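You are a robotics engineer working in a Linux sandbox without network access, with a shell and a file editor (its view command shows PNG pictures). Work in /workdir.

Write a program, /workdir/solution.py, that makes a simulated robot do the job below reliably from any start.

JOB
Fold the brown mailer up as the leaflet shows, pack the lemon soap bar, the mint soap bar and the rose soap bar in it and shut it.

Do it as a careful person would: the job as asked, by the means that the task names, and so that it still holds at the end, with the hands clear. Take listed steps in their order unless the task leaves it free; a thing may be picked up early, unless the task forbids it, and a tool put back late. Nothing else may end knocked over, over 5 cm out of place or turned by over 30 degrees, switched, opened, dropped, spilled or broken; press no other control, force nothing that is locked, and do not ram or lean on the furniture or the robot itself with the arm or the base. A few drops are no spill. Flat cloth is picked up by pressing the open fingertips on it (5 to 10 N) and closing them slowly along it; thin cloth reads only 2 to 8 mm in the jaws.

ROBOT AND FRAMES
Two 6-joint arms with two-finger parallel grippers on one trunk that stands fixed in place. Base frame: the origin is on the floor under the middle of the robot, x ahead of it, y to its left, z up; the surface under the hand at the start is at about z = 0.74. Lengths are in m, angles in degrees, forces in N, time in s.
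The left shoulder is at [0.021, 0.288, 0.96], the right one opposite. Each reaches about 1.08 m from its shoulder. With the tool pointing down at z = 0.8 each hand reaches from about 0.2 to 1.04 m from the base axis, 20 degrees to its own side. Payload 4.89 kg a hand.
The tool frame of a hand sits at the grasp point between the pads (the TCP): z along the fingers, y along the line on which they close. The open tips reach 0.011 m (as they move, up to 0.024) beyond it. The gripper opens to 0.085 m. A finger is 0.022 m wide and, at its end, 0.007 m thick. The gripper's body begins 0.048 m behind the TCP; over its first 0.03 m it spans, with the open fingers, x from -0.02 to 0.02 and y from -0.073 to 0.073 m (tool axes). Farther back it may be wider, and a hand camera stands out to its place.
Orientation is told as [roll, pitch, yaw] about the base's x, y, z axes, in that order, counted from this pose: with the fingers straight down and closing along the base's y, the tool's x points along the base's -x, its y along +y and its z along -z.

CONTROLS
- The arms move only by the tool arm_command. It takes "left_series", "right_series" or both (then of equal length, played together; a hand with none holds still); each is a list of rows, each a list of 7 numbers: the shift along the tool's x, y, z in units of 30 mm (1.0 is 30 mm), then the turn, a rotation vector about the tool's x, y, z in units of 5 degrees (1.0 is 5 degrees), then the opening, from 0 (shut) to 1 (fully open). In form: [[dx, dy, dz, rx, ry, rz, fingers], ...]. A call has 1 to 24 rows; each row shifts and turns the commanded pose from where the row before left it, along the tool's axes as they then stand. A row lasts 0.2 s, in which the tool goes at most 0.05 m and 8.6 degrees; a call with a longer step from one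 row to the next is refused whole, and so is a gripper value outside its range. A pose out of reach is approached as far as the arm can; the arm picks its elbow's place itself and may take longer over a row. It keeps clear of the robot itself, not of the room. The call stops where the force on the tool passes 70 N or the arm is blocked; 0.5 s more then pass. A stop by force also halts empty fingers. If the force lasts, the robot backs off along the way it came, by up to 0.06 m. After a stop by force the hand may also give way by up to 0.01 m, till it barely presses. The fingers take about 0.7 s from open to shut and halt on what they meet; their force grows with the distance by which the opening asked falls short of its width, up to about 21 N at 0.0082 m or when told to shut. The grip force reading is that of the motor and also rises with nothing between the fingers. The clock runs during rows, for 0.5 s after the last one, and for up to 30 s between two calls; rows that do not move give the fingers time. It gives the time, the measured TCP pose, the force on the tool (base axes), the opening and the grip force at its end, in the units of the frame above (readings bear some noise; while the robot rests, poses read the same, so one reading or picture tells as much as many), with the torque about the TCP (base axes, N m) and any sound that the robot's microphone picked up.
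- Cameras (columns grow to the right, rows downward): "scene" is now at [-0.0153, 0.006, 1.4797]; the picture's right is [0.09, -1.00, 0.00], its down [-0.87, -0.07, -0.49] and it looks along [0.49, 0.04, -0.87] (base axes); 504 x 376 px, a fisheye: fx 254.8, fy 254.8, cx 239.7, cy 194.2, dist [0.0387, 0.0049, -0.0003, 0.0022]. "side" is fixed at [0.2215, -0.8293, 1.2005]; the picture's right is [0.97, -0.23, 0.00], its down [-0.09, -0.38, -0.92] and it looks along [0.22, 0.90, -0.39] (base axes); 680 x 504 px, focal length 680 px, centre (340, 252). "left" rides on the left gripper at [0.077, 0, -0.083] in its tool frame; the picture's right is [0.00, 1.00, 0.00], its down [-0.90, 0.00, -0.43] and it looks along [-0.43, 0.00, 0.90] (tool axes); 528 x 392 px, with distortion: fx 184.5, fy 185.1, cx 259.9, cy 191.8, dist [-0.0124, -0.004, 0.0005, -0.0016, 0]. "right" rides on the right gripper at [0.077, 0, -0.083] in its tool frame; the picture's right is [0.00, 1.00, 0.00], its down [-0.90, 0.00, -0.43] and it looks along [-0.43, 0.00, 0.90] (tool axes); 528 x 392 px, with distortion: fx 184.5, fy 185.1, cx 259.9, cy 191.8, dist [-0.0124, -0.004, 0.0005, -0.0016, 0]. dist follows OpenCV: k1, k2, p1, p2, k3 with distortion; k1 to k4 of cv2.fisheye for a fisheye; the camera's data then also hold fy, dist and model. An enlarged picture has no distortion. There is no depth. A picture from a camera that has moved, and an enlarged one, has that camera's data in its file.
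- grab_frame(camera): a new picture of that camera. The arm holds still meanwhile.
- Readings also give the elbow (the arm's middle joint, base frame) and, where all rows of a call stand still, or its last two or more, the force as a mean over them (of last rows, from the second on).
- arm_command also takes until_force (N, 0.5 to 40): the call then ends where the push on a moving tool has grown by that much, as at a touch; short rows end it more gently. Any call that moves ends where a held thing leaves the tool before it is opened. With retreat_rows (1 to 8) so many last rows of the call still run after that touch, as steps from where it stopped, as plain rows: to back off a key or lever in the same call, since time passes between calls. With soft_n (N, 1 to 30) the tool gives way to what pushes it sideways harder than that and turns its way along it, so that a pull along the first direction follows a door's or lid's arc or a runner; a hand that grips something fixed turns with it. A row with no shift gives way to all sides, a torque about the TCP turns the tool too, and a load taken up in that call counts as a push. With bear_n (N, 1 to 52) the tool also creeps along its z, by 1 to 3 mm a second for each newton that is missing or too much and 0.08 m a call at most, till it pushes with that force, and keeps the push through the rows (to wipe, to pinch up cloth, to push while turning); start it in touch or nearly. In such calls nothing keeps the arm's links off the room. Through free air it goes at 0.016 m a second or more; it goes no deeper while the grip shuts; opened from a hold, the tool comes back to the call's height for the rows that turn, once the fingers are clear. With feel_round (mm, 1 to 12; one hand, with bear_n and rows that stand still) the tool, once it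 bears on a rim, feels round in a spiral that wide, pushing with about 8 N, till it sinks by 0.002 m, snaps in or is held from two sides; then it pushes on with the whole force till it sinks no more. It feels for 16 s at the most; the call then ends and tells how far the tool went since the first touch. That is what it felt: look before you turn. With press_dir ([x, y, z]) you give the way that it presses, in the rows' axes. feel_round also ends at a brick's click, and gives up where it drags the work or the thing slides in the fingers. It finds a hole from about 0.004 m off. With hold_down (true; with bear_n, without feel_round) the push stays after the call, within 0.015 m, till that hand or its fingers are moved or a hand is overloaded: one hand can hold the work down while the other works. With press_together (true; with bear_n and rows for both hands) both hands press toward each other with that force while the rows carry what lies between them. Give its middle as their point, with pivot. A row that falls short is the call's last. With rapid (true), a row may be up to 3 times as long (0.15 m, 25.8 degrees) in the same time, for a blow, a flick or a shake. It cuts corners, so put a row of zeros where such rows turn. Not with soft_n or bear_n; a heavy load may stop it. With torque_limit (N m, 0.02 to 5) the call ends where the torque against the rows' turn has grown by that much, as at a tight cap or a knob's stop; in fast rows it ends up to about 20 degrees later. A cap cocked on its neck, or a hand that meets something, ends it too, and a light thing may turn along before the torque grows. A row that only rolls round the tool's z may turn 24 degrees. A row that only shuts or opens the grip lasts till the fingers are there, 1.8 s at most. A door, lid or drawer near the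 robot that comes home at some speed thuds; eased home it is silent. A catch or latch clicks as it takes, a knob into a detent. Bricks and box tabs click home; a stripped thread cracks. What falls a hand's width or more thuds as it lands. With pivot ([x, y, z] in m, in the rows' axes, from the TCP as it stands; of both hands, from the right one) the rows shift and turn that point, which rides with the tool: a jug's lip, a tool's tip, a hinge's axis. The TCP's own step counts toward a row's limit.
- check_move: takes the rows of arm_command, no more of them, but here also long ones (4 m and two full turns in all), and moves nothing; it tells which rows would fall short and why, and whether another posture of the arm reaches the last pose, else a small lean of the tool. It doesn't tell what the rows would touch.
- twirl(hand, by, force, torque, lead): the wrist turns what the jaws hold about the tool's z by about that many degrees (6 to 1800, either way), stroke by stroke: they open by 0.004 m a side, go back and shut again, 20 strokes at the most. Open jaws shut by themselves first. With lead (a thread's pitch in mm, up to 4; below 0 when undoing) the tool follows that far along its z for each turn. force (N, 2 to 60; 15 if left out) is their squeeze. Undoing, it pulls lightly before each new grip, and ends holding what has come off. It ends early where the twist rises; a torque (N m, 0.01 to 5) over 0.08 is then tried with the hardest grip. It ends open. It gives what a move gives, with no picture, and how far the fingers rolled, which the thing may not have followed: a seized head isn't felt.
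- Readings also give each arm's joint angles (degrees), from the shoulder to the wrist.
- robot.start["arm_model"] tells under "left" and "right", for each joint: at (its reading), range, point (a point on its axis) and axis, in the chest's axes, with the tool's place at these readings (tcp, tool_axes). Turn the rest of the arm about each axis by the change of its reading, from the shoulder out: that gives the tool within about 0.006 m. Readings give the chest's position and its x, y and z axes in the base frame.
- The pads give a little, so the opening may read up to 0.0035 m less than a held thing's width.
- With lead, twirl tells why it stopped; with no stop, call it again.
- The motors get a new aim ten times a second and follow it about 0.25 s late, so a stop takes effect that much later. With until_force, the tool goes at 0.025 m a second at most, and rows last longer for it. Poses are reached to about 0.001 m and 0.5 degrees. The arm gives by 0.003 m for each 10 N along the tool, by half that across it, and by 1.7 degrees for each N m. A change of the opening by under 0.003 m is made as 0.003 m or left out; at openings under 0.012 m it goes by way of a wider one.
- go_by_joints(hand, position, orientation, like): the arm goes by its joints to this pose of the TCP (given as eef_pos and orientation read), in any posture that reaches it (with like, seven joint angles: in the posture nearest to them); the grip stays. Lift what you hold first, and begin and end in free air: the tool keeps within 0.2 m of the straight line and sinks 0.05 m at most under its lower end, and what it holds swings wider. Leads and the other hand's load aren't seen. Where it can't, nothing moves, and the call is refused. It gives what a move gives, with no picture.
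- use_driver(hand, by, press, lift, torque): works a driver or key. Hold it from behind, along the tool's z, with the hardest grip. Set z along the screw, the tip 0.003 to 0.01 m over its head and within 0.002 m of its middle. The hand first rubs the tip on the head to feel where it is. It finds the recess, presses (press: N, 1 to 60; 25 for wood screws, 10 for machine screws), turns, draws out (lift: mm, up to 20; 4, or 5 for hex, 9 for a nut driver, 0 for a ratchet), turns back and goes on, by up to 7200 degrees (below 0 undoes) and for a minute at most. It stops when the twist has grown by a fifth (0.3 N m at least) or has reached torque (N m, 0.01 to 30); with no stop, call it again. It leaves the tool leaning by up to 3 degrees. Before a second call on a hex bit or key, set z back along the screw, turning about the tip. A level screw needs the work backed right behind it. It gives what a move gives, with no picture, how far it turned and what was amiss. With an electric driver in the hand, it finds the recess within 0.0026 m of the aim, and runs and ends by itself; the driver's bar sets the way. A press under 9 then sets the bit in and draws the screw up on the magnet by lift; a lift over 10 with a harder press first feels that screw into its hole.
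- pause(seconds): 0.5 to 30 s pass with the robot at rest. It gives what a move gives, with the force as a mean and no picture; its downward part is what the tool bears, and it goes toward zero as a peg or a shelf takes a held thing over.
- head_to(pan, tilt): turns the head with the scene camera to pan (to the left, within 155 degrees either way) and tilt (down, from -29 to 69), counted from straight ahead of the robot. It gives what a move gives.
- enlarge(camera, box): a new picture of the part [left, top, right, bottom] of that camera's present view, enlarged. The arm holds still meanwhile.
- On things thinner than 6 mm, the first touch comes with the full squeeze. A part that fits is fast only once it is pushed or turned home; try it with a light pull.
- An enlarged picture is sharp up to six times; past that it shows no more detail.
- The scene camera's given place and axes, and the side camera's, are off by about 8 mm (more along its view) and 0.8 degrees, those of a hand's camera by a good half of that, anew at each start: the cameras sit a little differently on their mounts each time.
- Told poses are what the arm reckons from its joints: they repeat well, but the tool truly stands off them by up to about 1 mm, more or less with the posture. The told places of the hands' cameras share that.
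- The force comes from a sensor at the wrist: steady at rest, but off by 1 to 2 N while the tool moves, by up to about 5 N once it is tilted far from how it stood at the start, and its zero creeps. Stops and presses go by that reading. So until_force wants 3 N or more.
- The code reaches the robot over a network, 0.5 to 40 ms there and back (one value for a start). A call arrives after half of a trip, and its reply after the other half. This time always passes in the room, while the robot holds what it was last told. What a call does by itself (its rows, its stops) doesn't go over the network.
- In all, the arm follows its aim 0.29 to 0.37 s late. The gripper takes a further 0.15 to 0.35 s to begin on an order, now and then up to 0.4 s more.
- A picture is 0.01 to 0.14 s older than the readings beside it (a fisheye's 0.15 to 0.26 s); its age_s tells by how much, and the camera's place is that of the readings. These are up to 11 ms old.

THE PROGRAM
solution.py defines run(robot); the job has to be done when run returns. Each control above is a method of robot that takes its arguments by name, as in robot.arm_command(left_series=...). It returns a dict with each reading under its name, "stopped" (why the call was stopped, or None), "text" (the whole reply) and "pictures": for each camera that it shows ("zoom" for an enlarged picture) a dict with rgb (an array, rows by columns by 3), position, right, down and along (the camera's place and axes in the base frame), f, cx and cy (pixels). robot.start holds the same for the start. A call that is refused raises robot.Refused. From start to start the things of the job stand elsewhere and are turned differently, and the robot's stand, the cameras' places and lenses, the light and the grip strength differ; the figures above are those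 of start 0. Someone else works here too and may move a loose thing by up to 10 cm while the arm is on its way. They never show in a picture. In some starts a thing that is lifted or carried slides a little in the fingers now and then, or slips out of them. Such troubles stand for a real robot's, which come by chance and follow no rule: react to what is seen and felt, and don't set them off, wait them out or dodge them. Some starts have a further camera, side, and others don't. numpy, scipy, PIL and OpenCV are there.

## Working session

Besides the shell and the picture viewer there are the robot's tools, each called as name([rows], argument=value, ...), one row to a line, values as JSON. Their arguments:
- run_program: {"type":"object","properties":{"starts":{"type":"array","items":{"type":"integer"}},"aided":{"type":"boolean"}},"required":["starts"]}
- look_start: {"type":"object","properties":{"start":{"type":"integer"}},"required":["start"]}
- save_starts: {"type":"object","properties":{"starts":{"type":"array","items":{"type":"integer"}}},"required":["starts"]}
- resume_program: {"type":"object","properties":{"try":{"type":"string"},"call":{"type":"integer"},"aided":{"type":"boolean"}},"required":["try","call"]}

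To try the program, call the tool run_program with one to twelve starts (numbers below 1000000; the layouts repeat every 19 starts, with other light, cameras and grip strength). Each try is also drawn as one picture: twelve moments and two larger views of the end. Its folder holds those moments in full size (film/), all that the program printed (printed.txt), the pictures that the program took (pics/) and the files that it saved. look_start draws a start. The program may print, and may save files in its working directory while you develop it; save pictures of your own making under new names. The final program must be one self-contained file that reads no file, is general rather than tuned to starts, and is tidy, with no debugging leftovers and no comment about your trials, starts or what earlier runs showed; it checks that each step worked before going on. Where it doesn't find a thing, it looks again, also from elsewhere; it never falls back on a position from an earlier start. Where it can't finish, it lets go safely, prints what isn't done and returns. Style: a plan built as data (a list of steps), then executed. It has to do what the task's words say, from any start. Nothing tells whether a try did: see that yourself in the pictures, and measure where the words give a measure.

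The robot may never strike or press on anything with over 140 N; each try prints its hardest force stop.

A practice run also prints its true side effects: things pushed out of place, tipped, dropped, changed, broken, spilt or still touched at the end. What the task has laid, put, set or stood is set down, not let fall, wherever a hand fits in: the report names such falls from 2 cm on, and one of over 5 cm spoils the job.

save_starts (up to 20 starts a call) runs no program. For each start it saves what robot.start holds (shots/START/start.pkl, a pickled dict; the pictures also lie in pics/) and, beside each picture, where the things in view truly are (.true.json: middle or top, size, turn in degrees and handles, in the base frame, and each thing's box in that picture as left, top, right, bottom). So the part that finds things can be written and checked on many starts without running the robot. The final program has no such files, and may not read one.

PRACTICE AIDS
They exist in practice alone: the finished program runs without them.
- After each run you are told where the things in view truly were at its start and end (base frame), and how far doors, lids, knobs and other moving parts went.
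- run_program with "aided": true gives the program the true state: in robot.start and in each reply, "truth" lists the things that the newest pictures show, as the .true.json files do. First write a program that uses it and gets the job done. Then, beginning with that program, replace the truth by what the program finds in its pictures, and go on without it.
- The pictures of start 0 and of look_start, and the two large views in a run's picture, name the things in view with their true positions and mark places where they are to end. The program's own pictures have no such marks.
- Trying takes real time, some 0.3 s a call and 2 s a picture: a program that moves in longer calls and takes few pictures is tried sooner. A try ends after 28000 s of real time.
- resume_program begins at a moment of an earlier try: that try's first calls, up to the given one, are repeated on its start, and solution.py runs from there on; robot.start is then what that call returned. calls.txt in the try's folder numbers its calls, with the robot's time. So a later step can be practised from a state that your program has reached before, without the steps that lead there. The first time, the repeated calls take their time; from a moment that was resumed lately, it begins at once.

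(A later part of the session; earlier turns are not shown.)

View /workdir/pics/r.png

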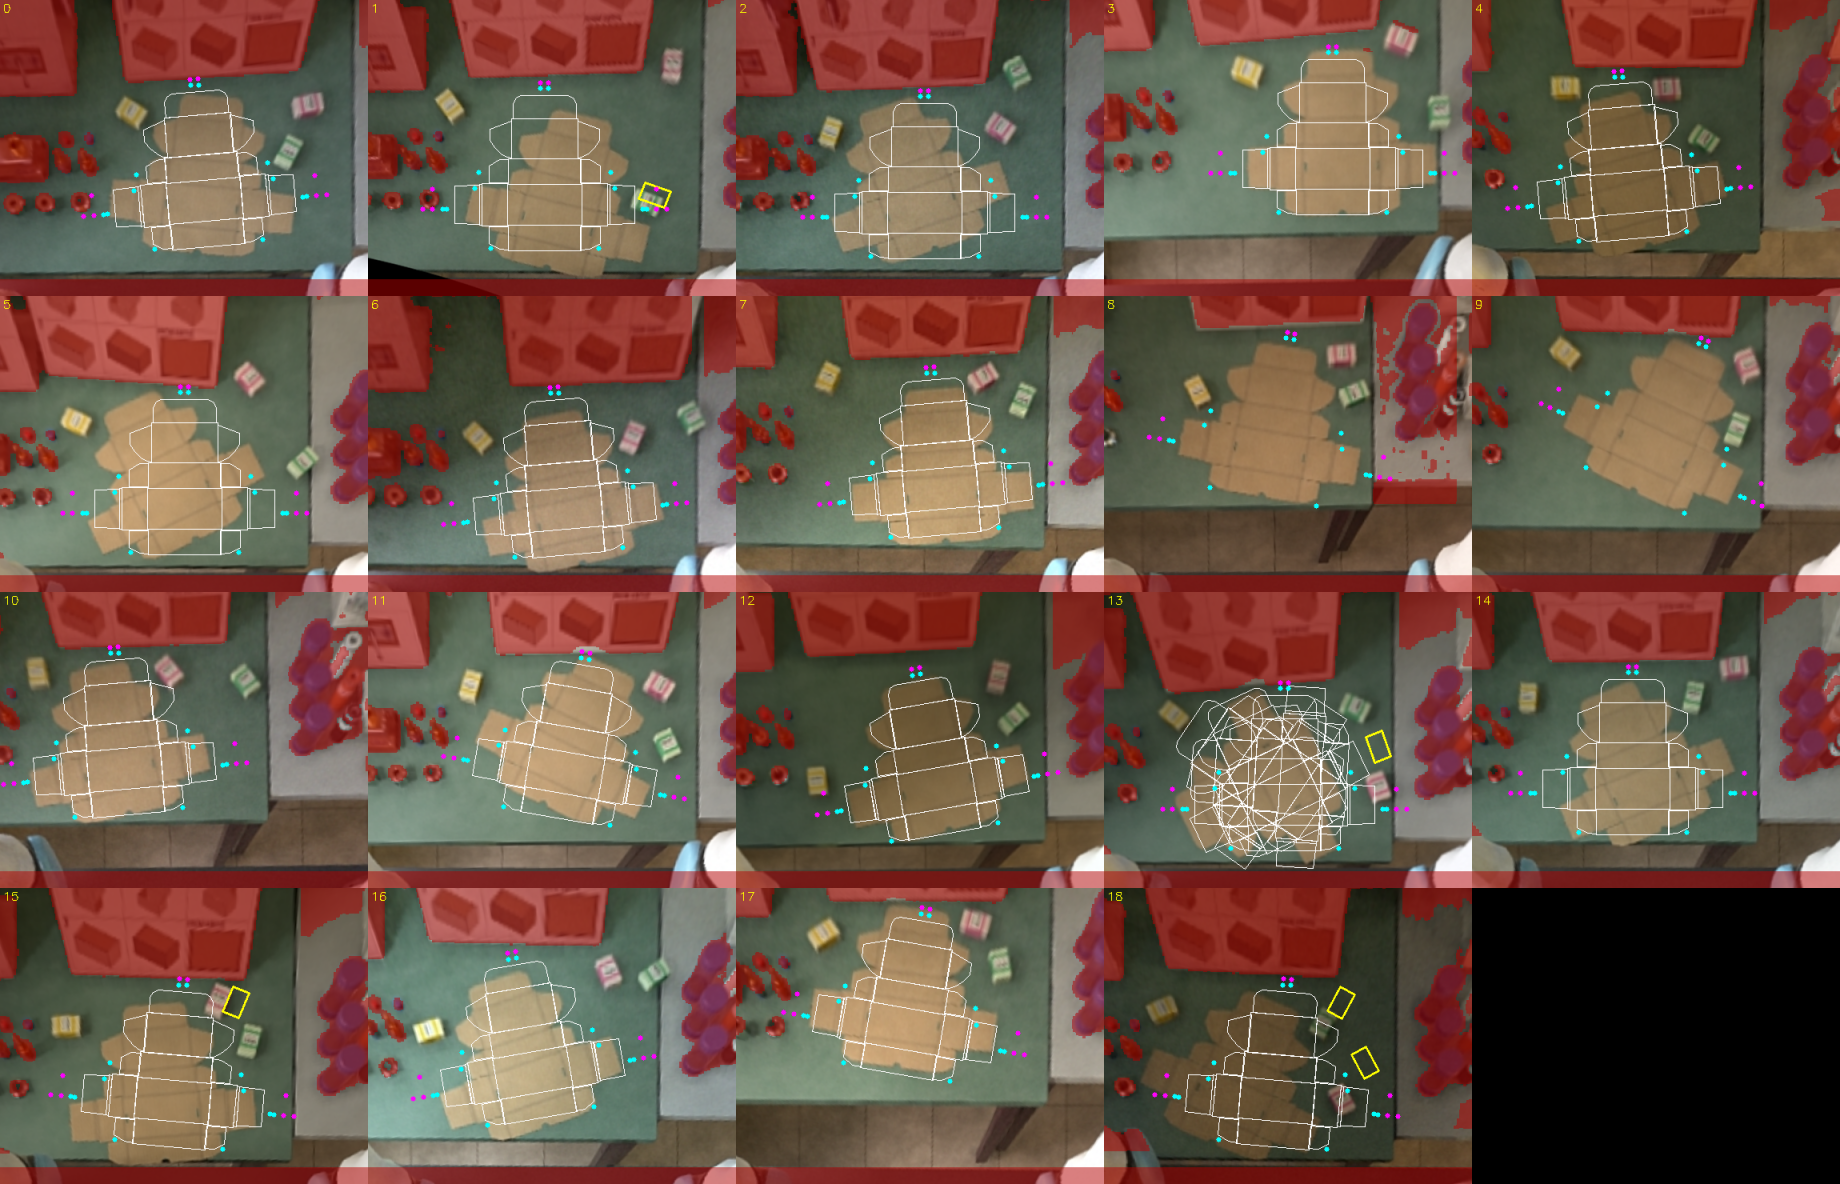

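```bash
cd /workdir && ls -la src dev && wc -l src/* && cat dev/build && cat dev/s
```

```text
dev:
total 204
drwxr-xr-x 3 agent agent 4096 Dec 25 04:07 .
drwxr-xr-x 9 agent agent 4096 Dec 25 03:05 ..
-rw-r--r-- 1 agent agent 4843 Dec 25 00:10 a_core.py
-rw-r--r-- 1 agent agent 4740 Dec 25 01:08 b_dbg.py
-rwxr-xr-x 1 agent agent  819 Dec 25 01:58 build
-rw-r--r-- 1 agent agent 4479 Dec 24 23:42 c_walls.py
-rw-r--r-- 1 agent agent  971 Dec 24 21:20 cam.py
-rw-r--r-- 1 agent agent 2387 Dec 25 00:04 d_ears.py
-rw-r--r-- 1 agent agent 2406 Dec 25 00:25 e_side.py
-rw-r--r-- 1 agent agent 2116 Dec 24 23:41 ear.py
-rw-r--r-- 1 agent agent 1883 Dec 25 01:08 f_pack.py
-rw-r--r-- 1 agent agent 1975 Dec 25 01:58 fake.py
-rw-r--r-- 1 agent agent 4637 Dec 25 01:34 g_shut.py
-rw-r--r-- 1 agent agent 5423 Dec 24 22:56 geo.py
-rw-r--r-- 1 agent agent 1744 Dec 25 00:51 ik.py
-rw-r--r-- 1 agent agent 3292 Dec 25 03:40 kin.py
-rwxr-xr-x 1 agent agent  161 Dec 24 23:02 l
-rw-r--r-- 1 agent agent 1324 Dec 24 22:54 lay.py
-rwxr-xr-x 1 agent agent  211 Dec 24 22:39 m
-rwxr-xr-x 1 agent agent  195 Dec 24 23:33 mk
-rw-r--r-- 1 agent agent  635 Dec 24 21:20 mont.py
drwxr-xr-x 2 agent agent 4096 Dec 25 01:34 old
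-rw-r--r-- 1 agent agent 1680 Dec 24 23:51 opt.py
-rw-r--r-- 1 agent agent 1102 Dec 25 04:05 ov.py
-rw-r--r-- 1 agent agent  476 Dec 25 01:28 pk.py
-rw-r--r-- 1 agent agent 2443 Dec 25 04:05 reg.py
-rwxr-xr-x 1 agent agent 1670 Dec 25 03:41 s
-rw-r--r-- 1 agent agent 8382 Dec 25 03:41 shim.py
-rw-r--r-- 1 agent agent  906 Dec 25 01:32 t.py
-rw-r--r-- 1 agent agent  298 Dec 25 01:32 t2.py
-rw-r--r-- 1 agent agent 4642 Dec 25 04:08 t3.py
-rw-r--r-- 1 agent agent 1451 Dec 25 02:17 t4.py
-rw-r--r-- 1 agent agent 1189 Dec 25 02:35 t5.py
-rw-r--r-- 1 agent agent  606 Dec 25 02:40 t6.py
-rw-r--r-- 1 agent agent  917 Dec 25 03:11 t7.py
-rw-r--r-- 1 agent agent  770 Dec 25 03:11 t8.py
-rw-r--r-- 1 agent agent  461 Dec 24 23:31 top.py
-rw-r--r-- 1 agent agent  586 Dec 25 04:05 v1.py
-rw-r--r-- 1 agent agent 2284 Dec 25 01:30 vt.py
-rw-r--r-- 1 agent agent  231 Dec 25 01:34 x.py
-rw-r--r-- 1 agent agent 1157 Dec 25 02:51 x1.py
-rw-r--r-- 1 agent agent  686 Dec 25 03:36 x2.py
-rw-r--r-- 1 agent agent 1884 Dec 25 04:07 x3.py

src:
total 96
drwxr-xr-x 2 agent agent  4096 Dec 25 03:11 .
drwxr-xr-x 9 agent agent  4096 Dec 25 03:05 ..
-rw-r--r-- 1 agent agent  2141 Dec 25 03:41 a_core.py
-rw-r--r-- 1 agent agent  4066 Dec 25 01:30 b_model.py
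-rw-r--r-- 1 agent agent 12159 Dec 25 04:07 c_vision.py
-rw-r--r-- 1 agent agent  4416 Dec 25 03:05 d_arms.py
-rw-r--r-- 1 agent agent  6439 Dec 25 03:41 e_job.py
-rw-r--r-- 1 agent agent  4945 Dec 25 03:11 f_a_survey.py
-rw-r--r-- 1 agent agent  7159 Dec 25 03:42 f_t_bars.py
-rw-r--r-- 1 agent agent  6810 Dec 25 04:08 f_u_room.py
-rw-r--r-- 1 agent agent 10381 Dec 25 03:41 g_fold.py
-rw-r--r-- 1 agent agent  2782 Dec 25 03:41 h_pack.py
-rw-r--r-- 1 agent agent  4622 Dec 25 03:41 i_shut.py
-rw-r--r-- 1 agent agent  3141 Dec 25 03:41 j_plan.py
   72 src/a_core.py
   94 src/b_model.py
  228 src/c_vision.py
   88 src/d_arms.py
  132 src/e_job.py
   97 src/f_a_survey.py
  135 src/f_t_bars.py
  135 src/f_u_room.py
  204 src/g_fold.py
   55 src/h_pack.py
   87 src/i_shut.py
   71 src/j_plan.py
 1398 total
#!/usr/bin/env python3
"""build [final] [last=N] [resume=runs/x/sNN.pkl] [extra=file.py]"""
import sys, glob, zlib, base64, pickle, subprocess
o = dict((a.split('=', 1) + [''])[:2] for a in sys.argv[1:])
s = ''.join(open(f).read() for f in sorted(glob.glob('/workdir/src/*.py')))
if 'final' not in o:
    r = base64.b64encode(zlib.compress(open(o['resume'], 'rb').read())).decode() if 'resume' in o else ''
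    if r: print('resume at call', pickle.load(open(o['resume'], 'rb'))['n'])
    s += open('/workdir/dev/shim.py').read() + 'RESUME = %r\nLAST = %s\n' % (r, o.get('last', None))
    if 'extra' in o: s += open(o['extra']).read()
compile(s, 'solution.py', 'exec'); open('/workdir/solution.py', 'w').write(s)
subprocess.run('python3 -m pyflakes /workdir/solution.py 2>/dev/null | grep -v redefinition', shell=True)
#!/usr/bin/env python3
"""short report on the last n runs"""
import sys, glob, re
n = int(sys.argv[1]) if len(sys.argv) > 1 else 1
last = sorted({d.split('/')[-1][:3] for d in glob.glob('/workdir/runs/*')})[-n:]
for d in sorted(glob.glob('/workdir/runs/*')):
    if d.split('/')[-1][:3] not in last: continue
    try: L = open(d + '/log.txt').read().split('\n')
    except OSError: print(d, 'no log'); continue
    print('#####', d[9:]); step = ''; worst = [0, 0]; share = 1; fmax = (0, ''); gs = []; clicks = 0
    for i, l in enumerate(L):
        if l.startswith('=='): step = l.split()[1]
        elif l.startswith(('!!', 'ALL', 'END', 'Trace', '  File')) or 'Error' in l: print(step, l[:200])
        elif l.startswith('  next'): print(step, l)
        elif l.startswith('  fit'):
            if step != '0': share = min(share, float(l.split()[3]))
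            m = re.search(r'err \[(.*?)\]', l)
            if m and step != '0': e = [float(x) for x in m.group(1).split()]; worst = [max(worst[0], abs(e[0]), abs(e[1])), max(worst[1], abs(e[2]))]
        elif l.startswith('  gauge'): gs.append(re.search(r' (-?\d+)( |$)', l).group(1))
        elif 'heard' in l:
            if 'click' in l: clicks += 1
            else: print(step, l)
        elif 'MOVED' in l: print(step, l[:200])
        elif l.startswith('   (') and 'left the tool' not in l and 'changed by' not in l and step != '0': print(step, l)
        for m in re.finditer(r'F (\S+)', l):
            f = max(abs(float(x)) for x in m.group(1).split(','))
            if f > fmax[0]: fmax = (f, step)
    print('  worst err', worst, 'share', share, 'fmax', fmax, 'clicks', clicks, 'gauges', ' '.join(gs))
```

```bash
cd /workdir && cat src/a_core.py src/b_model.py
```

```text
"""Fold a card mailer from its flat blank, pack three soap bars in it and shut it.

Lengths are in mm, angles in degrees and forces in N. `side` is +1 for the right and -1 for the left.
"""
import re
from collections import namedtuple
from contextlib import suppress
from functools import cached_property, partial

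import cv2
import numpy as np
from scipy.spatial.transform import Rotation

HAND = {1: 'right', -1: 'left'}
DOWN = np.diag([-1., 1., -1.])

Pose = namedtuple('Pose', 'tip R width')


class Trouble(Exception):
    """A step did not go as it should."""


def rot(axes, degrees):
    return Rotation.from_euler(axes, degrees, degrees=True).as_matrix()


def cos_sin(degrees):
    return np.array([np.cos(np.radians(degrees)), np.sin(np.radians(degrees))])


def tip_length(width):
    """How far the fingertips reach beyond the TCP at this opening."""
    return np.sqrt(57.15 ** 2 - (width / 2 - 5.4) ** 2) - 32.9


def tcp_of(pose):
    return pose.tip - pose.R[:, 2] * tip_length(pose.width)


def backed(pose, distance):
    return pose._replace(tip=pose.tip - distance * pose.R[:, 2])


def at_height(pose, z):
    return pose._replace(tip=np.append(pose.tip[:2], z))


class Frame:
    """Axes on the bench. For the mailer: u to its right, v toward its lid, w up."""

    def __init__(self, x, y, z, yaw):
        self.origin = np.array([x, y, z], float)
        self.yaw = yaw
        self.R = rot('z', yaw)

    def point(self, u, v, w=0.):
        return self.origin + self.R @ np.array([u, v, w], float)

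    def local(self, point):
        return (np.asarray(point) - self.origin) @ self.R

    def pose(self, u, v, w, width=0., spin=0., lean_u=0., lean_v=0., side=1):
        """The pose for a key: fingertips at (u, v, w), closing along u at spin 0, wrist leaning toward +u and +v.

        Keys are written for the right hand; side -1 mirrors them.
        """
        R = self.R @ rot('y', side * lean_u) @ rot('x', -lean_v) @ rot('z', 90 + side * spin) @ DOWN
        return Pose(self.point(side * u, v, w), R, width)

    def path(self, keys, side=1):
        return [self.pose(*key, side=side) for key in keys]


# ---------------------------------------------------------------- the mailer's shape

CARD = 2.7
FRONT, BACK, LID, FLAP = 'front wall', 'back wall', 'lid', 'tuck flap'

Panel = namedtuple('Panel', 'parent hinge away outline')


def part(side, name):
    return f'{HAND[side]} {name}'


def mirrored(half):
    return half + [(-u, v) for u, v in reversed(half)]


def blank_panels():
    """The panels of the flat blank, parents first. `away` points from the hinge into the panel."""
    panels = {
        'base': Panel(None, (0, 0), (0, 1), mirrored([(93, -51.7), (93, 51.7)])),
        FRONT: Panel('base', (0, -51.7), (0, -1), mirrored([(91.5, -51.7), (91.5, -114.8)])),
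        BACK: Panel('base', (0, 51.7), (0, 1), mirrored([(91.5, 51.7), (91.5, 114.5)])),
        LID: Panel(BACK, (0, 114.5), (0, 1), mirrored([(83.5, 114.5), (83.5, 214.2)])),
        FLAP: Panel(LID, (0, 214.2), (0, 1), mirrored([(78.5, 214.2), (78.5, 253), (71.5, 266.5), (59, 272.5)])),
    }
    ear = [(90, 55), (138.7, 55), (138.7, 97), (112.5, 112), (90, 112.5)]
    wing = [(82.3, 116.1), (92.7, 118.5), (108.7, 127.3), (124.7, 142.6), (137.1, 160.5), (137.1, 189.3), (82.3, 209.5)]
    for side in HAND:
        for name, parent, outline in (
                ('front ear', FRONT, [(u, -v) for u, v in ear]),
                ('back ear', BACK, ear),
                ('lid wing', LID, wing),
                ('outer wall', 'base', [(93, -53.5), (156.3, -53.5), (156.3, 53.5), (93, 53.5)]),
                ('wall top', part(side, 'outer wall'), [(156.3, -50), (163.1, -50), (163.1, 50), (156.3, 50)]),
                ('inner wall', part(side, 'wall top'), [(163.1, -49), (225.6, -46.5), (225.6, 46.5), (163.1, 49)])):
            outline = [(side * u, v) for u, v in outline]
            panels[part(side, name)] = Panel(parent, (outline[0][0], 0), (side, 0), outline)
    return panels


def rim_samples(outline, spacing=5.):
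    """Points along an outline at mid-thickness, and the outline's direction at each."""
    corners = np.c_[outline, np.full(len(outline), CARD / 2)]
    points, directions = [], []
    for a, b in zip(corners, np.roll(corners, -1, axis=0)):
        length = np.linalg.norm(b - a)
        count = max(1, round(length / spacing))
        points += [a + (b - a) * (i + .5) / count for i in range(count)]
        directions += [(b - a) / length] * count
    return corners, np.array(points), np.array(directions)


PANELS = blank_panels()
RIMS = {name: rim_samples(panel.outline) for name, panel in PANELS.items()}


class Mailer:
    """The mailer at one place with its creases at given angles (degrees; 0 is flat)."""

    def __init__(self, frame, angles=()):
        self.frame = frame
        self.angles = {**dict.fromkeys(PANELS, 0.), **dict(angles)}

    def folded(self, angles):
        return Mailer(self.frame, {**self.angles, **angles})

    def moved(self, frame):
        return Mailer(frame, self.angles)

    @cached_property
    def placings(self):
        placings = {None: (self.frame.R, self.frame.origin)}
        for name, panel in PANELS.items():
            R, shift = placings[panel.parent]
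            hinge = np.array([*panel.hinge, CARD / 2])
            bend = cv2.Rodrigues(np.radians(self.angles[name]) * np.array([panel.away[1], -panel.away[0], 0.]))[0]
            placings[name] = R @ bend, shift + R @ (hinge - bend @ hinge)
        del placings[None]
        return placings

    @cached_property
    def slabs(self):
        """For each panel, the corners of both its faces."""
        return [np.vstack([RIMS[name][0] @ R.T + shift + R[:, 2] * face for face in (-CARD / 2, CARD / 2)])
                for name, (R, shift) in self.placings.items()]

    @cached_property
    def rim(self):
        """Points on all panels' edges, the edge's direction there and the panel's normal."""
        rows = [(RIMS[name][1] @ R.T + shift, RIMS[name][2] @ R.T, np.tile(R[:, 2], (len(RIMS[name][1]), 1)))
                for name, (R, shift) in self.placings.items()]
        return [np.vstack(column) for column in zip(*rows)]
```

```bash
cd /workdir && cat src/c_vision.py src/d_arms.py src/e_job.py
```

```text
# ---------------------------------------------------------------- pictures

BAR_WIDTH, BAR_LENGTH, BAR_HEIGHT = 42., 68., 17.
CARD_COLOUR = np.array([.72, .57, .40])
# A sleeve's colour is told by the lesser of two mixes of red, green and blue.
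BAR_HUES = {'lemon': ((-1, 2, -1), (1, 0, -1)), 'mint': ((-1, 1, 0), (0, 1.5, -1.5)), 'rose': ((1, -1, 0), (.5, -2, 1.5))}
BAR_SEEN = .07
MOUNT_SPREAD = {'scene': (8, 8, 10, .8, .8, .8), 'left': (4, 4, 5, .5, .5, .5), 'right': (4, 4, 5, .5, .5, .5)}


def unit(vectors):
    return vectors / (np.linalg.norm(vectors, axis=-1, keepdims=True) + 1e-6)


def pick(image, pixels):
    pixels = pixels.astype(np.float32)
    return cv2.remap(image, pixels[..., 0], pixels[..., 1], cv2.INTER_LINEAR)


def silhouette(shape, slabs):
    mask = np.zeros(shape, np.uint8)
    for corners in slabs:
        cv2.fillConvexPoly(mask, cv2.convexHull(np.int32(np.clip(corners, -4000, 4000) * 8)), 1, shift=3)
    return mask


class Camera:
    """What is learnt about a camera: how it truly sits on its mount and how it shows card and bench."""

    def __init__(self, name):
        self.name = name
        self.error = np.zeros(6)
        self.card = self.bench = None


class Picture:
    def __init__(self, camera, data):
        self.camera, self.data = camera, data
        self.rgb = np.asarray(data['rgb'], np.float32)
        self.shape = self.rgb.shape[:2]
        self.axes = np.array([data['right'], data['down'], data['along']], float)
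        self.position = np.array(data['position'], float) * 1000

    def eye(self):
        return self.position + self.camera.error[:3] @ self.axes

    def project(self, points):
        tilt = cv2.Rodrigues(np.radians(self.camera.error[3:]))[0]
        x, y, depth = np.moveaxis((points - self.eye()) @ self.axes.T @ tilt, -1, 0)
        x, y = x / np.maximum(depth, 1), y / np.maximum(depth, 1)
        r, k = np.hypot(x, y) + 1e-9, self.data.get('dist')
        if self.data.get('model') == 'fisheye':
            angle = np.arctan(r)
            x, y = np.array([x, y]) * angle * np.polyval([*k[::-1], 1], angle ** 2) / r
        elif k is not None:
            r2 = np.minimum(r, 2.2) ** 2
            scale = np.polyval([k[4], k[1], k[0], 1], r2) + 2 * np.clip(k[2] * y + k[3] * x, -.01, .01)
            x, y = x * scale + k[3] * r2, y * scale + k[2] * r2
        f = self.data['f']
        return np.stack([f * x + self.data['cx'], self.data.get('fy', f) * y + self.data['cy']], -1)

    def mask(self, mailer):
        return silhouette(self.shape, [self.project(slab) for slab in mailer.slabs])

    def learn_colours(self, mailer):
        mask, colours = self.mask(mailer), unit(self.rgb)
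        lit = self.rgb.mean(2) > .5 * np.median(self.rgb[mask > 0])
        around = cv2.dilate(mask, np.ones((41, 41))) > cv2.dilate(mask, np.ones((15, 15)))
        self.camera.card = unit(np.median(colours[lit & (mask > 0)], axis=0))
        self.camera.bench = unit(np.median(colours[lit & around], axis=0))

    @cached_property
    def classes(self):
        """Masks of the pixels that have the card's colour and the bench's, whatever their shade."""
        smooth = cv2.GaussianBlur(self.rgb, (0, 0), 1)
        toward_card = self.camera.card - self.camera.bench
        colours = (unit(smooth) - self.camera.bench) / np.linalg.norm(toward_card)
        along = colours @ unit(toward_card)
        across = np.linalg.norm(colours - along[..., None] * unit(toward_card), axis=2)
        lit = smooth.mean(2) > .25 * np.median(smooth)
        return np.float32(lit & (along > .6) & (across < .45 * along)), np.float32(lit & (np.hypot(along, across) < .45))

    def support(self, mailer):
        """How much more card than bench there is within the mailer's silhouette, in pixels."""
        card, bench = self.classes
        return float(((card - bench) * self.mask(mailer)).sum())

    def edges(self, mailer, reach):
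        """Look across the model's silhouette, `reach` pixels either way, for steps from card to bench."""
        points, directions, normals = mailer.rim
        pixels = self.project(points)
        outward = unit(self.project(points + directions) - pixels) @ np.array([[0., 1], [-1, 0]])
        index, outward = np.tile(np.arange(len(points)), 2), np.vstack([outward, -outward])
        face = np.sign(((self.project(points + normals) - pixels)[index] * outward).sum(1)) * CARD / 2
        pixels = self.project(points[index] + normals[index] * face[:, None])
        across = lambda offsets: pixels[:, None] + outward[:, None] * np.array(offsets)[:, None]
        clear = pick(np.float32(1 - self.mask(mailer)), across([2, 4, 7])).min(1) > .5
        index, outward, face, pixels = index[clear], outward[clear], face[clear], pixels[clear]
        if not len(index):
            return Edges(index, face, outward, pixels, 0)

        offsets = np.arange(-reach - 8, reach + 9)
        line = across(offsets)
        card, bench = (pick(image, line) for image in self.classes)
        not_card = self.camera.bench - self.camera.card * (self.camera.bench @ self.camera.card)
        level = pick(self.rgb, line) @ not_card
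        mean = lambda rows, first, last: np.mean([np.roll(rows, -k, axis=1) for k in range(first, last + 1)], axis=0)
        inner, outer = mean(level, -5, -3), mean(level, 3, 4)
        likely = mean(card, -8, -4) * mean(bench, 3, 6)
        rise = (mean(level, 1, 1) - mean(level, -1, -1)) * (likely > .4) * (abs(offsets) <= reach)
        best = np.argmax(rise * np.exp(-(offsets / (1.5 * reach)) ** 2), axis=1)
        at = np.arange(len(best)), best
        shift = offsets[best] + 2.5 - 5 * (mean(level, -2, 2) - inner)[at] / np.maximum(outer - inner, 1e-6)[at]
        found = (rise[at] > .15 * outer[at]) & (rise[at] > 0) & (abs(shift - offsets[best]) < 2)
        seen = (pick(self.classes[1], across([4, 7])).min(1) > .5) | (pick(self.classes[0], across([4, 7])).min(1) > .5)
        return Edges(index[found], face[found], outward[found], (pixels + outward * shift[:, None])[found], (seen | found).sum())

    def misses(self, mailer, edges):
        """How far the model's silhouette lies from the edges found, in pixels."""
        points, _, normals = mailer.rim
        pixels = self.project(points[edges.index] + normals[edges.index] * edges.face[:, None])
        return ((pixels - edges.pixels) * edges.outward).sum(1)

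    def top_view(self, centre, half, cell):
        """The picture laid on the level plane through `centre`; rows run along x, columns along y."""
        steps = np.arange(-half, half + cell / 2, cell)
        grid = np.stack([*np.meshgrid(steps, steps, indexing='ij'), np.zeros((len(steps),) * 2)], -1) + centre
        return pick(self.rgb, self.project(grid)), grid


Edges = namedtuple('Edges', 'index face outward pixels in_view')


def fit(pictures, mailer, loose=(), cameras=(), reaches=(24, 16, 10, 6, 4, 4)):
    """Fit the mailer's place, its `loose` creases and the mounts of `cameras` to the pictures.

    Returns the mailer and the share of its outline in view that the pictures bear out.
    """
    first = np.concatenate([[*mailer.frame.origin[:2], mailer.frame.yaw], [mailer.angles[name] for name in loose],
                            *[np.zeros(6) for _ in cameras]])
    spread = np.concatenate([[50, 50, 20], [8] * len(loose), *[MOUNT_SPREAD[camera.name] for camera in cameras]])

    def model(values):
        for camera, error in zip(cameras, values[3 + len(loose):].reshape(-1, 6)):
            camera.error = error
        return Mailer(Frame(*values[:2], mailer.frame.origin[2], values[2]), {**mailer.angles, **dict(zip(loose, values[3:]))})

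    def misses(values):
        guess = model(values)
        return np.concatenate([picture.misses(guess, found) for picture, found in zip(pictures, edges)])

    values = first.copy()
    for reach in reaches:
        edges = [picture.edges(model(values), reach) for picture in pictures]
        miss = misses(values)
        slopes = np.array([misses(values + .01 * row) - miss for row in np.eye(len(values))]).T / .01
        step = np.zeros(len(values))
        for scale in (reach, reach / 2, reach / 4, reach / 6):
            weights = slopes.T / (1 + ((miss + slopes @ step) / scale) ** 2) ** 2
            step = np.linalg.solve(weights @ slopes + np.diag(1. / spread ** 2), (first - values) / spread ** 2 - weights @ miss)
        values = values + step
    return model(values), (abs(misses(values)) < 2).sum() / max(60, sum(found.in_view for found in edges))


def gauge(pictures, mailer, name):
    """How far one crease is seen to be bent, up to the angle that it is believed to have, which wins a tie."""
    believed = mailer.angles[name]
    angles = np.arange(believed, -6, -6)
    support = np.array([sum(picture.support(mailer.folded({name: angle})) for picture in pictures) for angle in angles])
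    return angles[np.argmax(support - 2 * abs(angles - believed))]


def best_match(image, grid, templates, method):
    """Slide each of {yaw: template} over a top view; returns the best score and the frame that has it."""
    results = []
    for yaw, template in templates.items():
        _, score, _, (column, row) = cv2.minMaxLoc(cv2.matchTemplate(np.float32(image), np.float32(template), method))
        results.append((score, yaw, row + len(template) // 2, column + len(template) // 2))
    score, yaw, row, column = max(results)
    return score, Frame(*grid[row, column], yaw)


def search_mailer(picture, mailer, distance, turn, cell=4.):
    """Roughly find the mailer's brown silhouette within a distance and a turn of where it is believed to be."""
    origin, eye, size = mailer.frame.origin, picture.eye(), 80
    view, grid = picture.top_view(origin, distance + size * cell, cell)
    brown = np.clip(12 * (view[..., 0] - view[..., 1]) / (view[..., 0] + view[..., 1] + 10), -1, 1)
    templates = {}
    for yaw in mailer.frame.yaw + np.arange(-turn, turn + 1, 3.):
        slabs = mailer.moved(Frame(*origin, yaw)).slabs
        shadows = [eye + (slab - eye) * (origin[2] - eye[2]) / (slab[:, 2:] - eye[2]) for slab in slabs]
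        inside = silhouette((2 * size + 1,) * 2, [(shadow - origin)[:, 1::-1] / cell + size for shadow in shadows])
        band = cv2.dilate(inside, np.ones((13, 13))) - inside
        templates[yaw] = (inside / inside.sum() - band / band.sum()) / 2
    score, frame = best_match(brown, grid, templates, cv2.TM_CCORR)
    return mailer.moved(frame) if score > .35 else None


def search_bar(picture, name, centre, distance, cell):
    """Find the top of a soap bar: two coloured bands with a white label between them and pale ends beyond.

    Returns how clearly the bands stand out, and a frame whose u runs across the bar.
    """
    size = round(42 / cell)
    view, grid = picture.top_view(centre, distance + size * cell, cell)
    view = view * CARD_COLOUR / picture.camera.card
    hue = np.float32(np.clip((view @ np.transpose(BAR_HUES[name])).min(2) / (view.mean(2) + 10), 0, .6))
    steps = (np.arange(6 * size + 3) - 3 * size - 1) * cell / 3
    x, y = np.meshgrid(steps, steps, indexing='ij')

    def mean_over(patch):
        patch = cv2.resize(np.float32(patch), (2 * size + 1,) * 2, interpolation=cv2.INTER_AREA)
        return cv2.matchTemplate(hue, patch / patch.sum(), cv2.TM_CCORR)

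    results = []
    for yaw in np.arange(-180, 0, 3.):
        c, s = cos_sin(yaw)
        u, v = c * x + s * y, c * y - s * x
        sleeve, label = (abs(u) < 21) & (abs(v) < 21), (abs(u) < 18) & (abs(v) < 13)
        bands = np.min([mean_over(sleeve & (v * end > 13) & (u * side > 0)) for side in HAND for end in HAND], axis=0)
        contrast = bands - np.maximum(mean_over(label), mean_over((abs(u) < 18) & (abs(abs(v) - 28) < 5)))
        likeness = mean_over(sleeve & ~label) - mean_over(label | ~sleeve & (abs(u) < 27) & (abs(v) < 28))
        _, best, _, (column, row) = cv2.minMaxLoc(likeness + 5 * np.minimum(contrast, 1.3 * BAR_SEEN))
        results.append((best, contrast[row, column], yaw, row + size, column + size))
    _, contrast, yaw, row, column = max(results)
    return contrast, Frame(*grid[row, column], yaw)


# ---------------------------------------------------------------- the arms

MAX_ROWS = 24


def between(a, b, count):
    """Poses at equal steps from a (left out) to b."""
    turn = Rotation.from_matrix(a.R.T @ b.R).as_rotvec()
    return [Pose(a.tip + (b.tip - a.tip) * t, a.R @ Rotation.from_rotvec(turn * t).as_matrix(), a.width + (b.width - a.width) * t)
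            for t in np.arange(1, count + 1) / count]


def turn_between(a, b):
    return np.degrees(Rotation.from_matrix(a.R.T @ b.R).magnitude())


def track_along(start, way, step):
    """One pose for each row of a move along a way, at most `step` apart."""
    track = []
    for a, b in zip([start] + way, way):
        rows = max(np.linalg.norm(b.tip - a.tip) / step, turn_between(a, b) / min(8, 3 + step / 4), abs(b.width - a.width) / 22, 1)
        track += between(a, b, int(np.ceil(rows - 1e-6)))
    return track


class Arms:
    def __init__(self, robot):
        self.robot, self.reply = robot, robot.start
        self.aim = {side: self.measured(side) for side in HAND}
        self.clicks = 0

    def measured(self, side):
        R = rot('xyz', self.reply[HAND[side] + '_orientation']) @ DOWN
        width = float(np.clip(self.reply[HAND[side] + '_grip_width'] * 1000, 0, 85))
        return Pose(np.array(self.reply[HAND[side] + '_eef_pos']) * 1000 + R[:, 2] * tip_length(width), R, width)

    def force(self, side):
        return np.array(self.reply[HAND[side] + '_force'])

    def wait(self, seconds):
        self.reply = self.robot.pause(seconds=seconds)

    def play(self, tracks, guard):
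        """Send one call's rows. The fingers get their orders a row early, as they start later than the arm."""
        arguments, aim = {'until_force': guard} if guard else {}, dict(self.aim)
        for side, track in tracks.items():
            rows = arguments[HAND[side] + '_series'] = []
            for pose, following in zip(track[:MAX_ROWS], track[1:] + track[-1:]):
                shift = aim[side].R.T @ (tcp_of(pose) - tcp_of(aim[side])) / 30
                turn = Rotation.from_matrix(aim[side].R.T @ pose.R).as_rotvec(degrees=True) / 5
                rows.append([*map(float, shift), *map(float, turn), float(np.clip(following.width / 85, 0, 1))])
                aim[side] = pose
        self.reply, self.aim = self.robot.arm_command(**arguments), aim
        self.clicks += bool(re.search(r'heard:.*click', self.reply['text']))

    def move(self, ways, step=36., guard=None, carrying=False):
        """Move the hands along {side: poses}. With a guard (N) a touch ends the move; returns whether one did."""
        tracks = {side: track_along(self.aim[side], way, step) for side, way in ways.items()}
        for _ in range(40):
            length = max(map(len, tracks.values()))
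            tracks = {side: track + track[-1:] * (length - len(track)) for side, track in tracks.items()}
            self.play(tracks, guard)
            stopped = self.reply['stopped']
            if stopped:
                wanted, self.aim = self.aim, {side: self.measured(side) for side in HAND}
                if 'left the tool' not in stopped and guard:
                    # A stop also takes the push off a hand that holds the card down.
                    for side in HAND.keys() - ways.keys():
                        if np.linalg.norm(wanted[side].tip - self.aim[side].tip) > 3:
                            self.move({side: [wanted[side]]}, step=4)
                    return True
                if 'left the tool' not in stopped or carrying:
                    raise Trouble(stopped.split(';')[0])
                # Card that slides out from between the fingers stops a call too; go on from there.
                row = re.search(r'row (\d+)', stopped)
                done = min(int(row.group(1)) if row else MAX_ROWS, length) - 1
                tracks = {side: track_along(self.aim[side], tracks[side][done:] if side in tracks else [wanted[side]], step)
                          for side in HAND}
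            elif 'out of reach' in self.reply['text']:
                self.aim.update({side: self.measured(side) for side in tracks})
                raise Trouble('a pose is out of reach')
            elif length <= MAX_ROWS:
                return False
            else:
                tracks = {side: track[MAX_ROWS:] for side, track in tracks.items()}
        raise Trouble('the hands keep being stopped')


# ---------------------------------------------------------------- what the robot knows, and how it looks and holds

PARKED = {side: Pose(np.array([420., -320 * side, 950]), DOWN, 0.) for side in HAND}
WELL_SEEN = .5

# How a hand holds the card down: the keys that lead there, the key where it touches, how much deeper it aims
# and how far along v, to brace the card against the other hand's push.
Hold = namedtuple('Hold', 'approach spot depth brace', defaults=(0,))


def raised(key, height):
    return (*key[:2], key[2] + height, *key[3:])


class Job:
    def __init__(self, robot):
        self.robot, self.arms = robot, Arms(robot)
        self.cameras = {name: Camera(name) for name in MOUNT_SPREAD}
        self.wide = self.mailer = self.clutter = None
        self.bars = {}

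    @property
    def frame(self):
        return self.mailer.frame

    def go(self, side, keys, **options):
        return self.arms.move({side: self.frame.path(keys, side)}, **options)

    def force(self, side):
        """The force on a hand in the mailer's axes."""
        return self.arms.force(side) @ self.frame.R

    def nearer_hand(self, v):
        """The side whose arm is nearer to a point on the mailer's middle line."""
        return 1 if self.frame.point(0, v)[1] < 0 else -1

    def park(self):
        self.arms.move({side: [pose] for side, pose in PARKED.items()})

    def grab(self, name):
        self.arms.wait(.5)
        return Picture(self.cameras[name], self.robot.grab_frame(camera=name)['pictures'][name])

    def zoom(self, centre, radius):
        """An enlarged scene picture of what lies within a radius of a point."""
        pixel, (rows, columns) = self.wide.project(centre), self.wide.shape
        half = radius * self.wide.data['f'] / np.linalg.norm(centre - self.wide.position)
        left, top = np.clip(pixel - half, 0, [columns - 2 * half, rows - 2 * half])
        box = [int(left), int(top), int(left + 2 * half), int(top + 2 * half)]
        return Picture(self.cameras['scene'], self.robot.enlarge(camera='scene', box=box)['pictures']['zoom'])

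    def view_from(self, side, key):
        """A picture from a hand, which goes there from its parking place and back."""
        self.go(side, [key])
        picture = self.grab(HAND[side])
        self.arms.move({side: [PARKED[side]]})
        return picture

    def locate(self, expected):
        """Fit the mailer in the expected shape to a new scene picture, searching for it if it is not where it was."""
        boxed = all(expected.angles[part(side, 'outer wall')] > 80 for side in HAND)
        loose = [name for name, slab in zip(PANELS, expected.slabs) if slab[:, 2].max() > self.frame.origin[2] + 70]
        for turn in (20, 60, 180):
            picture = self.zoom(expected.frame.point(0, 50, 20), 170 if boxed else 260)
            fitted, share = fit([picture], expected, loose)
            if share > WELL_SEEN:
                self.mailer = self.mailer.moved(fitted.frame)
                return picture, fitted
            expected = search_mailer(self.grab('scene'), expected, 160, turn) or expected
        raise Trouble('the mailer is not seen in the shape that it should have')

    def look(self):
        """Bring the mailer's place up to date; returns how far its corners have moved."""
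        before = self.frame
        self.locate(self.mailer)
        return max(np.linalg.norm(self.frame.point(u, 0) - before.point(u, 0)) for u in (-90, 90))

    def confirm(self, creases, views=()):
        """Check in pictures that creases now rest at {name: angle}; the first one is the step's aim."""
        picture, fitted = self.locate(self.mailer.folded(creases))
        pictures = [picture] + [self.view_from(*view) for view in views]
        name = next(iter(creases))
        angle = gauge(pictures, fitted.folded({name: creases[name]}), name)
        if abs(angle - creases[name]) > 20:
            self.mailer = self.mailer.folded({name: angle})
            raise Trouble(f'the {name} stands at {angle:.0f} degrees instead of {creases[name]}')
        self.mailer = self.mailer.folded(creases)

    def hold(self, side, hold, look=True):
        """Press the card down with one hand, and make sure that it is where it was seen."""
        self.go(side, hold.approach)
        if self.go(side, [raised(hold.spot, 9)], guard=7):
            raise Trouble('something is in the way of the holding hand')
        u, v, w, *rest = hold.spot
        self.go(side, [raised(hold.spot, height) for height in (6, 3, 0, -3)] + [(u, v + hold.brace, w - hold.depth, *rest)])
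        if self.force(side)[2] < 9:
            raise Trouble('the holding hand finds nothing to press on')
        if look and self.look() > 6:
            raise Trouble('the mailer has moved')

    def release(self, side, hold):
        self.go(side, [raised(hold.spot, 6)] + hold.approach[::-1])

    def feel_level(self, side, key):
        """Touch the flat card at a key; returns how much higher than believed this hand finds it there."""
        self.go(side, [raised(key, 30), raised(key, 7)])
        touched = self.go(side, [raised(key, -6)], step=2, guard=4)
        level = self.frame.local(self.arms.measured(side).tip)[2] - key[2]
        if not touched or abs(level) > 4:
            raise Trouble('the flat card is not felt where it should be')
        self.go(side, [raised(key, 12)])
        return level

    def withdraw(self):
        """Let go, and take both hands out of wherever they are to their parking places."""
        bench = self.frame.origin[2]
        for side in HAND:
            if self.arms.reply[HAND[side] + '_grasp_force'] > 8 and self.arms.measured(side).width > BAR_WIDTH - 4:
                self.arms.move({side: [at_height(self.arms.aim[side], bench + 8)]}, step=3, guard=5)
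            pose = self.arms.measured(side)
            u, v, w = self.frame.local(pose.tip)
            if w > 240:
                continue
            pose = pose._replace(width=min(pose.width + 20, 85) if pose.width > 1.5 else 0)
            beside = 100 < abs(u) < 160 and abs(v) < 110 and w < 170
            clear = pose._replace(tip=self.frame.point(190 * np.sign(u), v, w + 20)) if beside else backed(pose, 70)
            for way in ([pose] * 4 + [backed(pose, 12), clear], [at_height(clear, bench + 260)]):
                with suppress(Trouble):
                    self.arms.move({side: way}, step=12)
        self.park()
```

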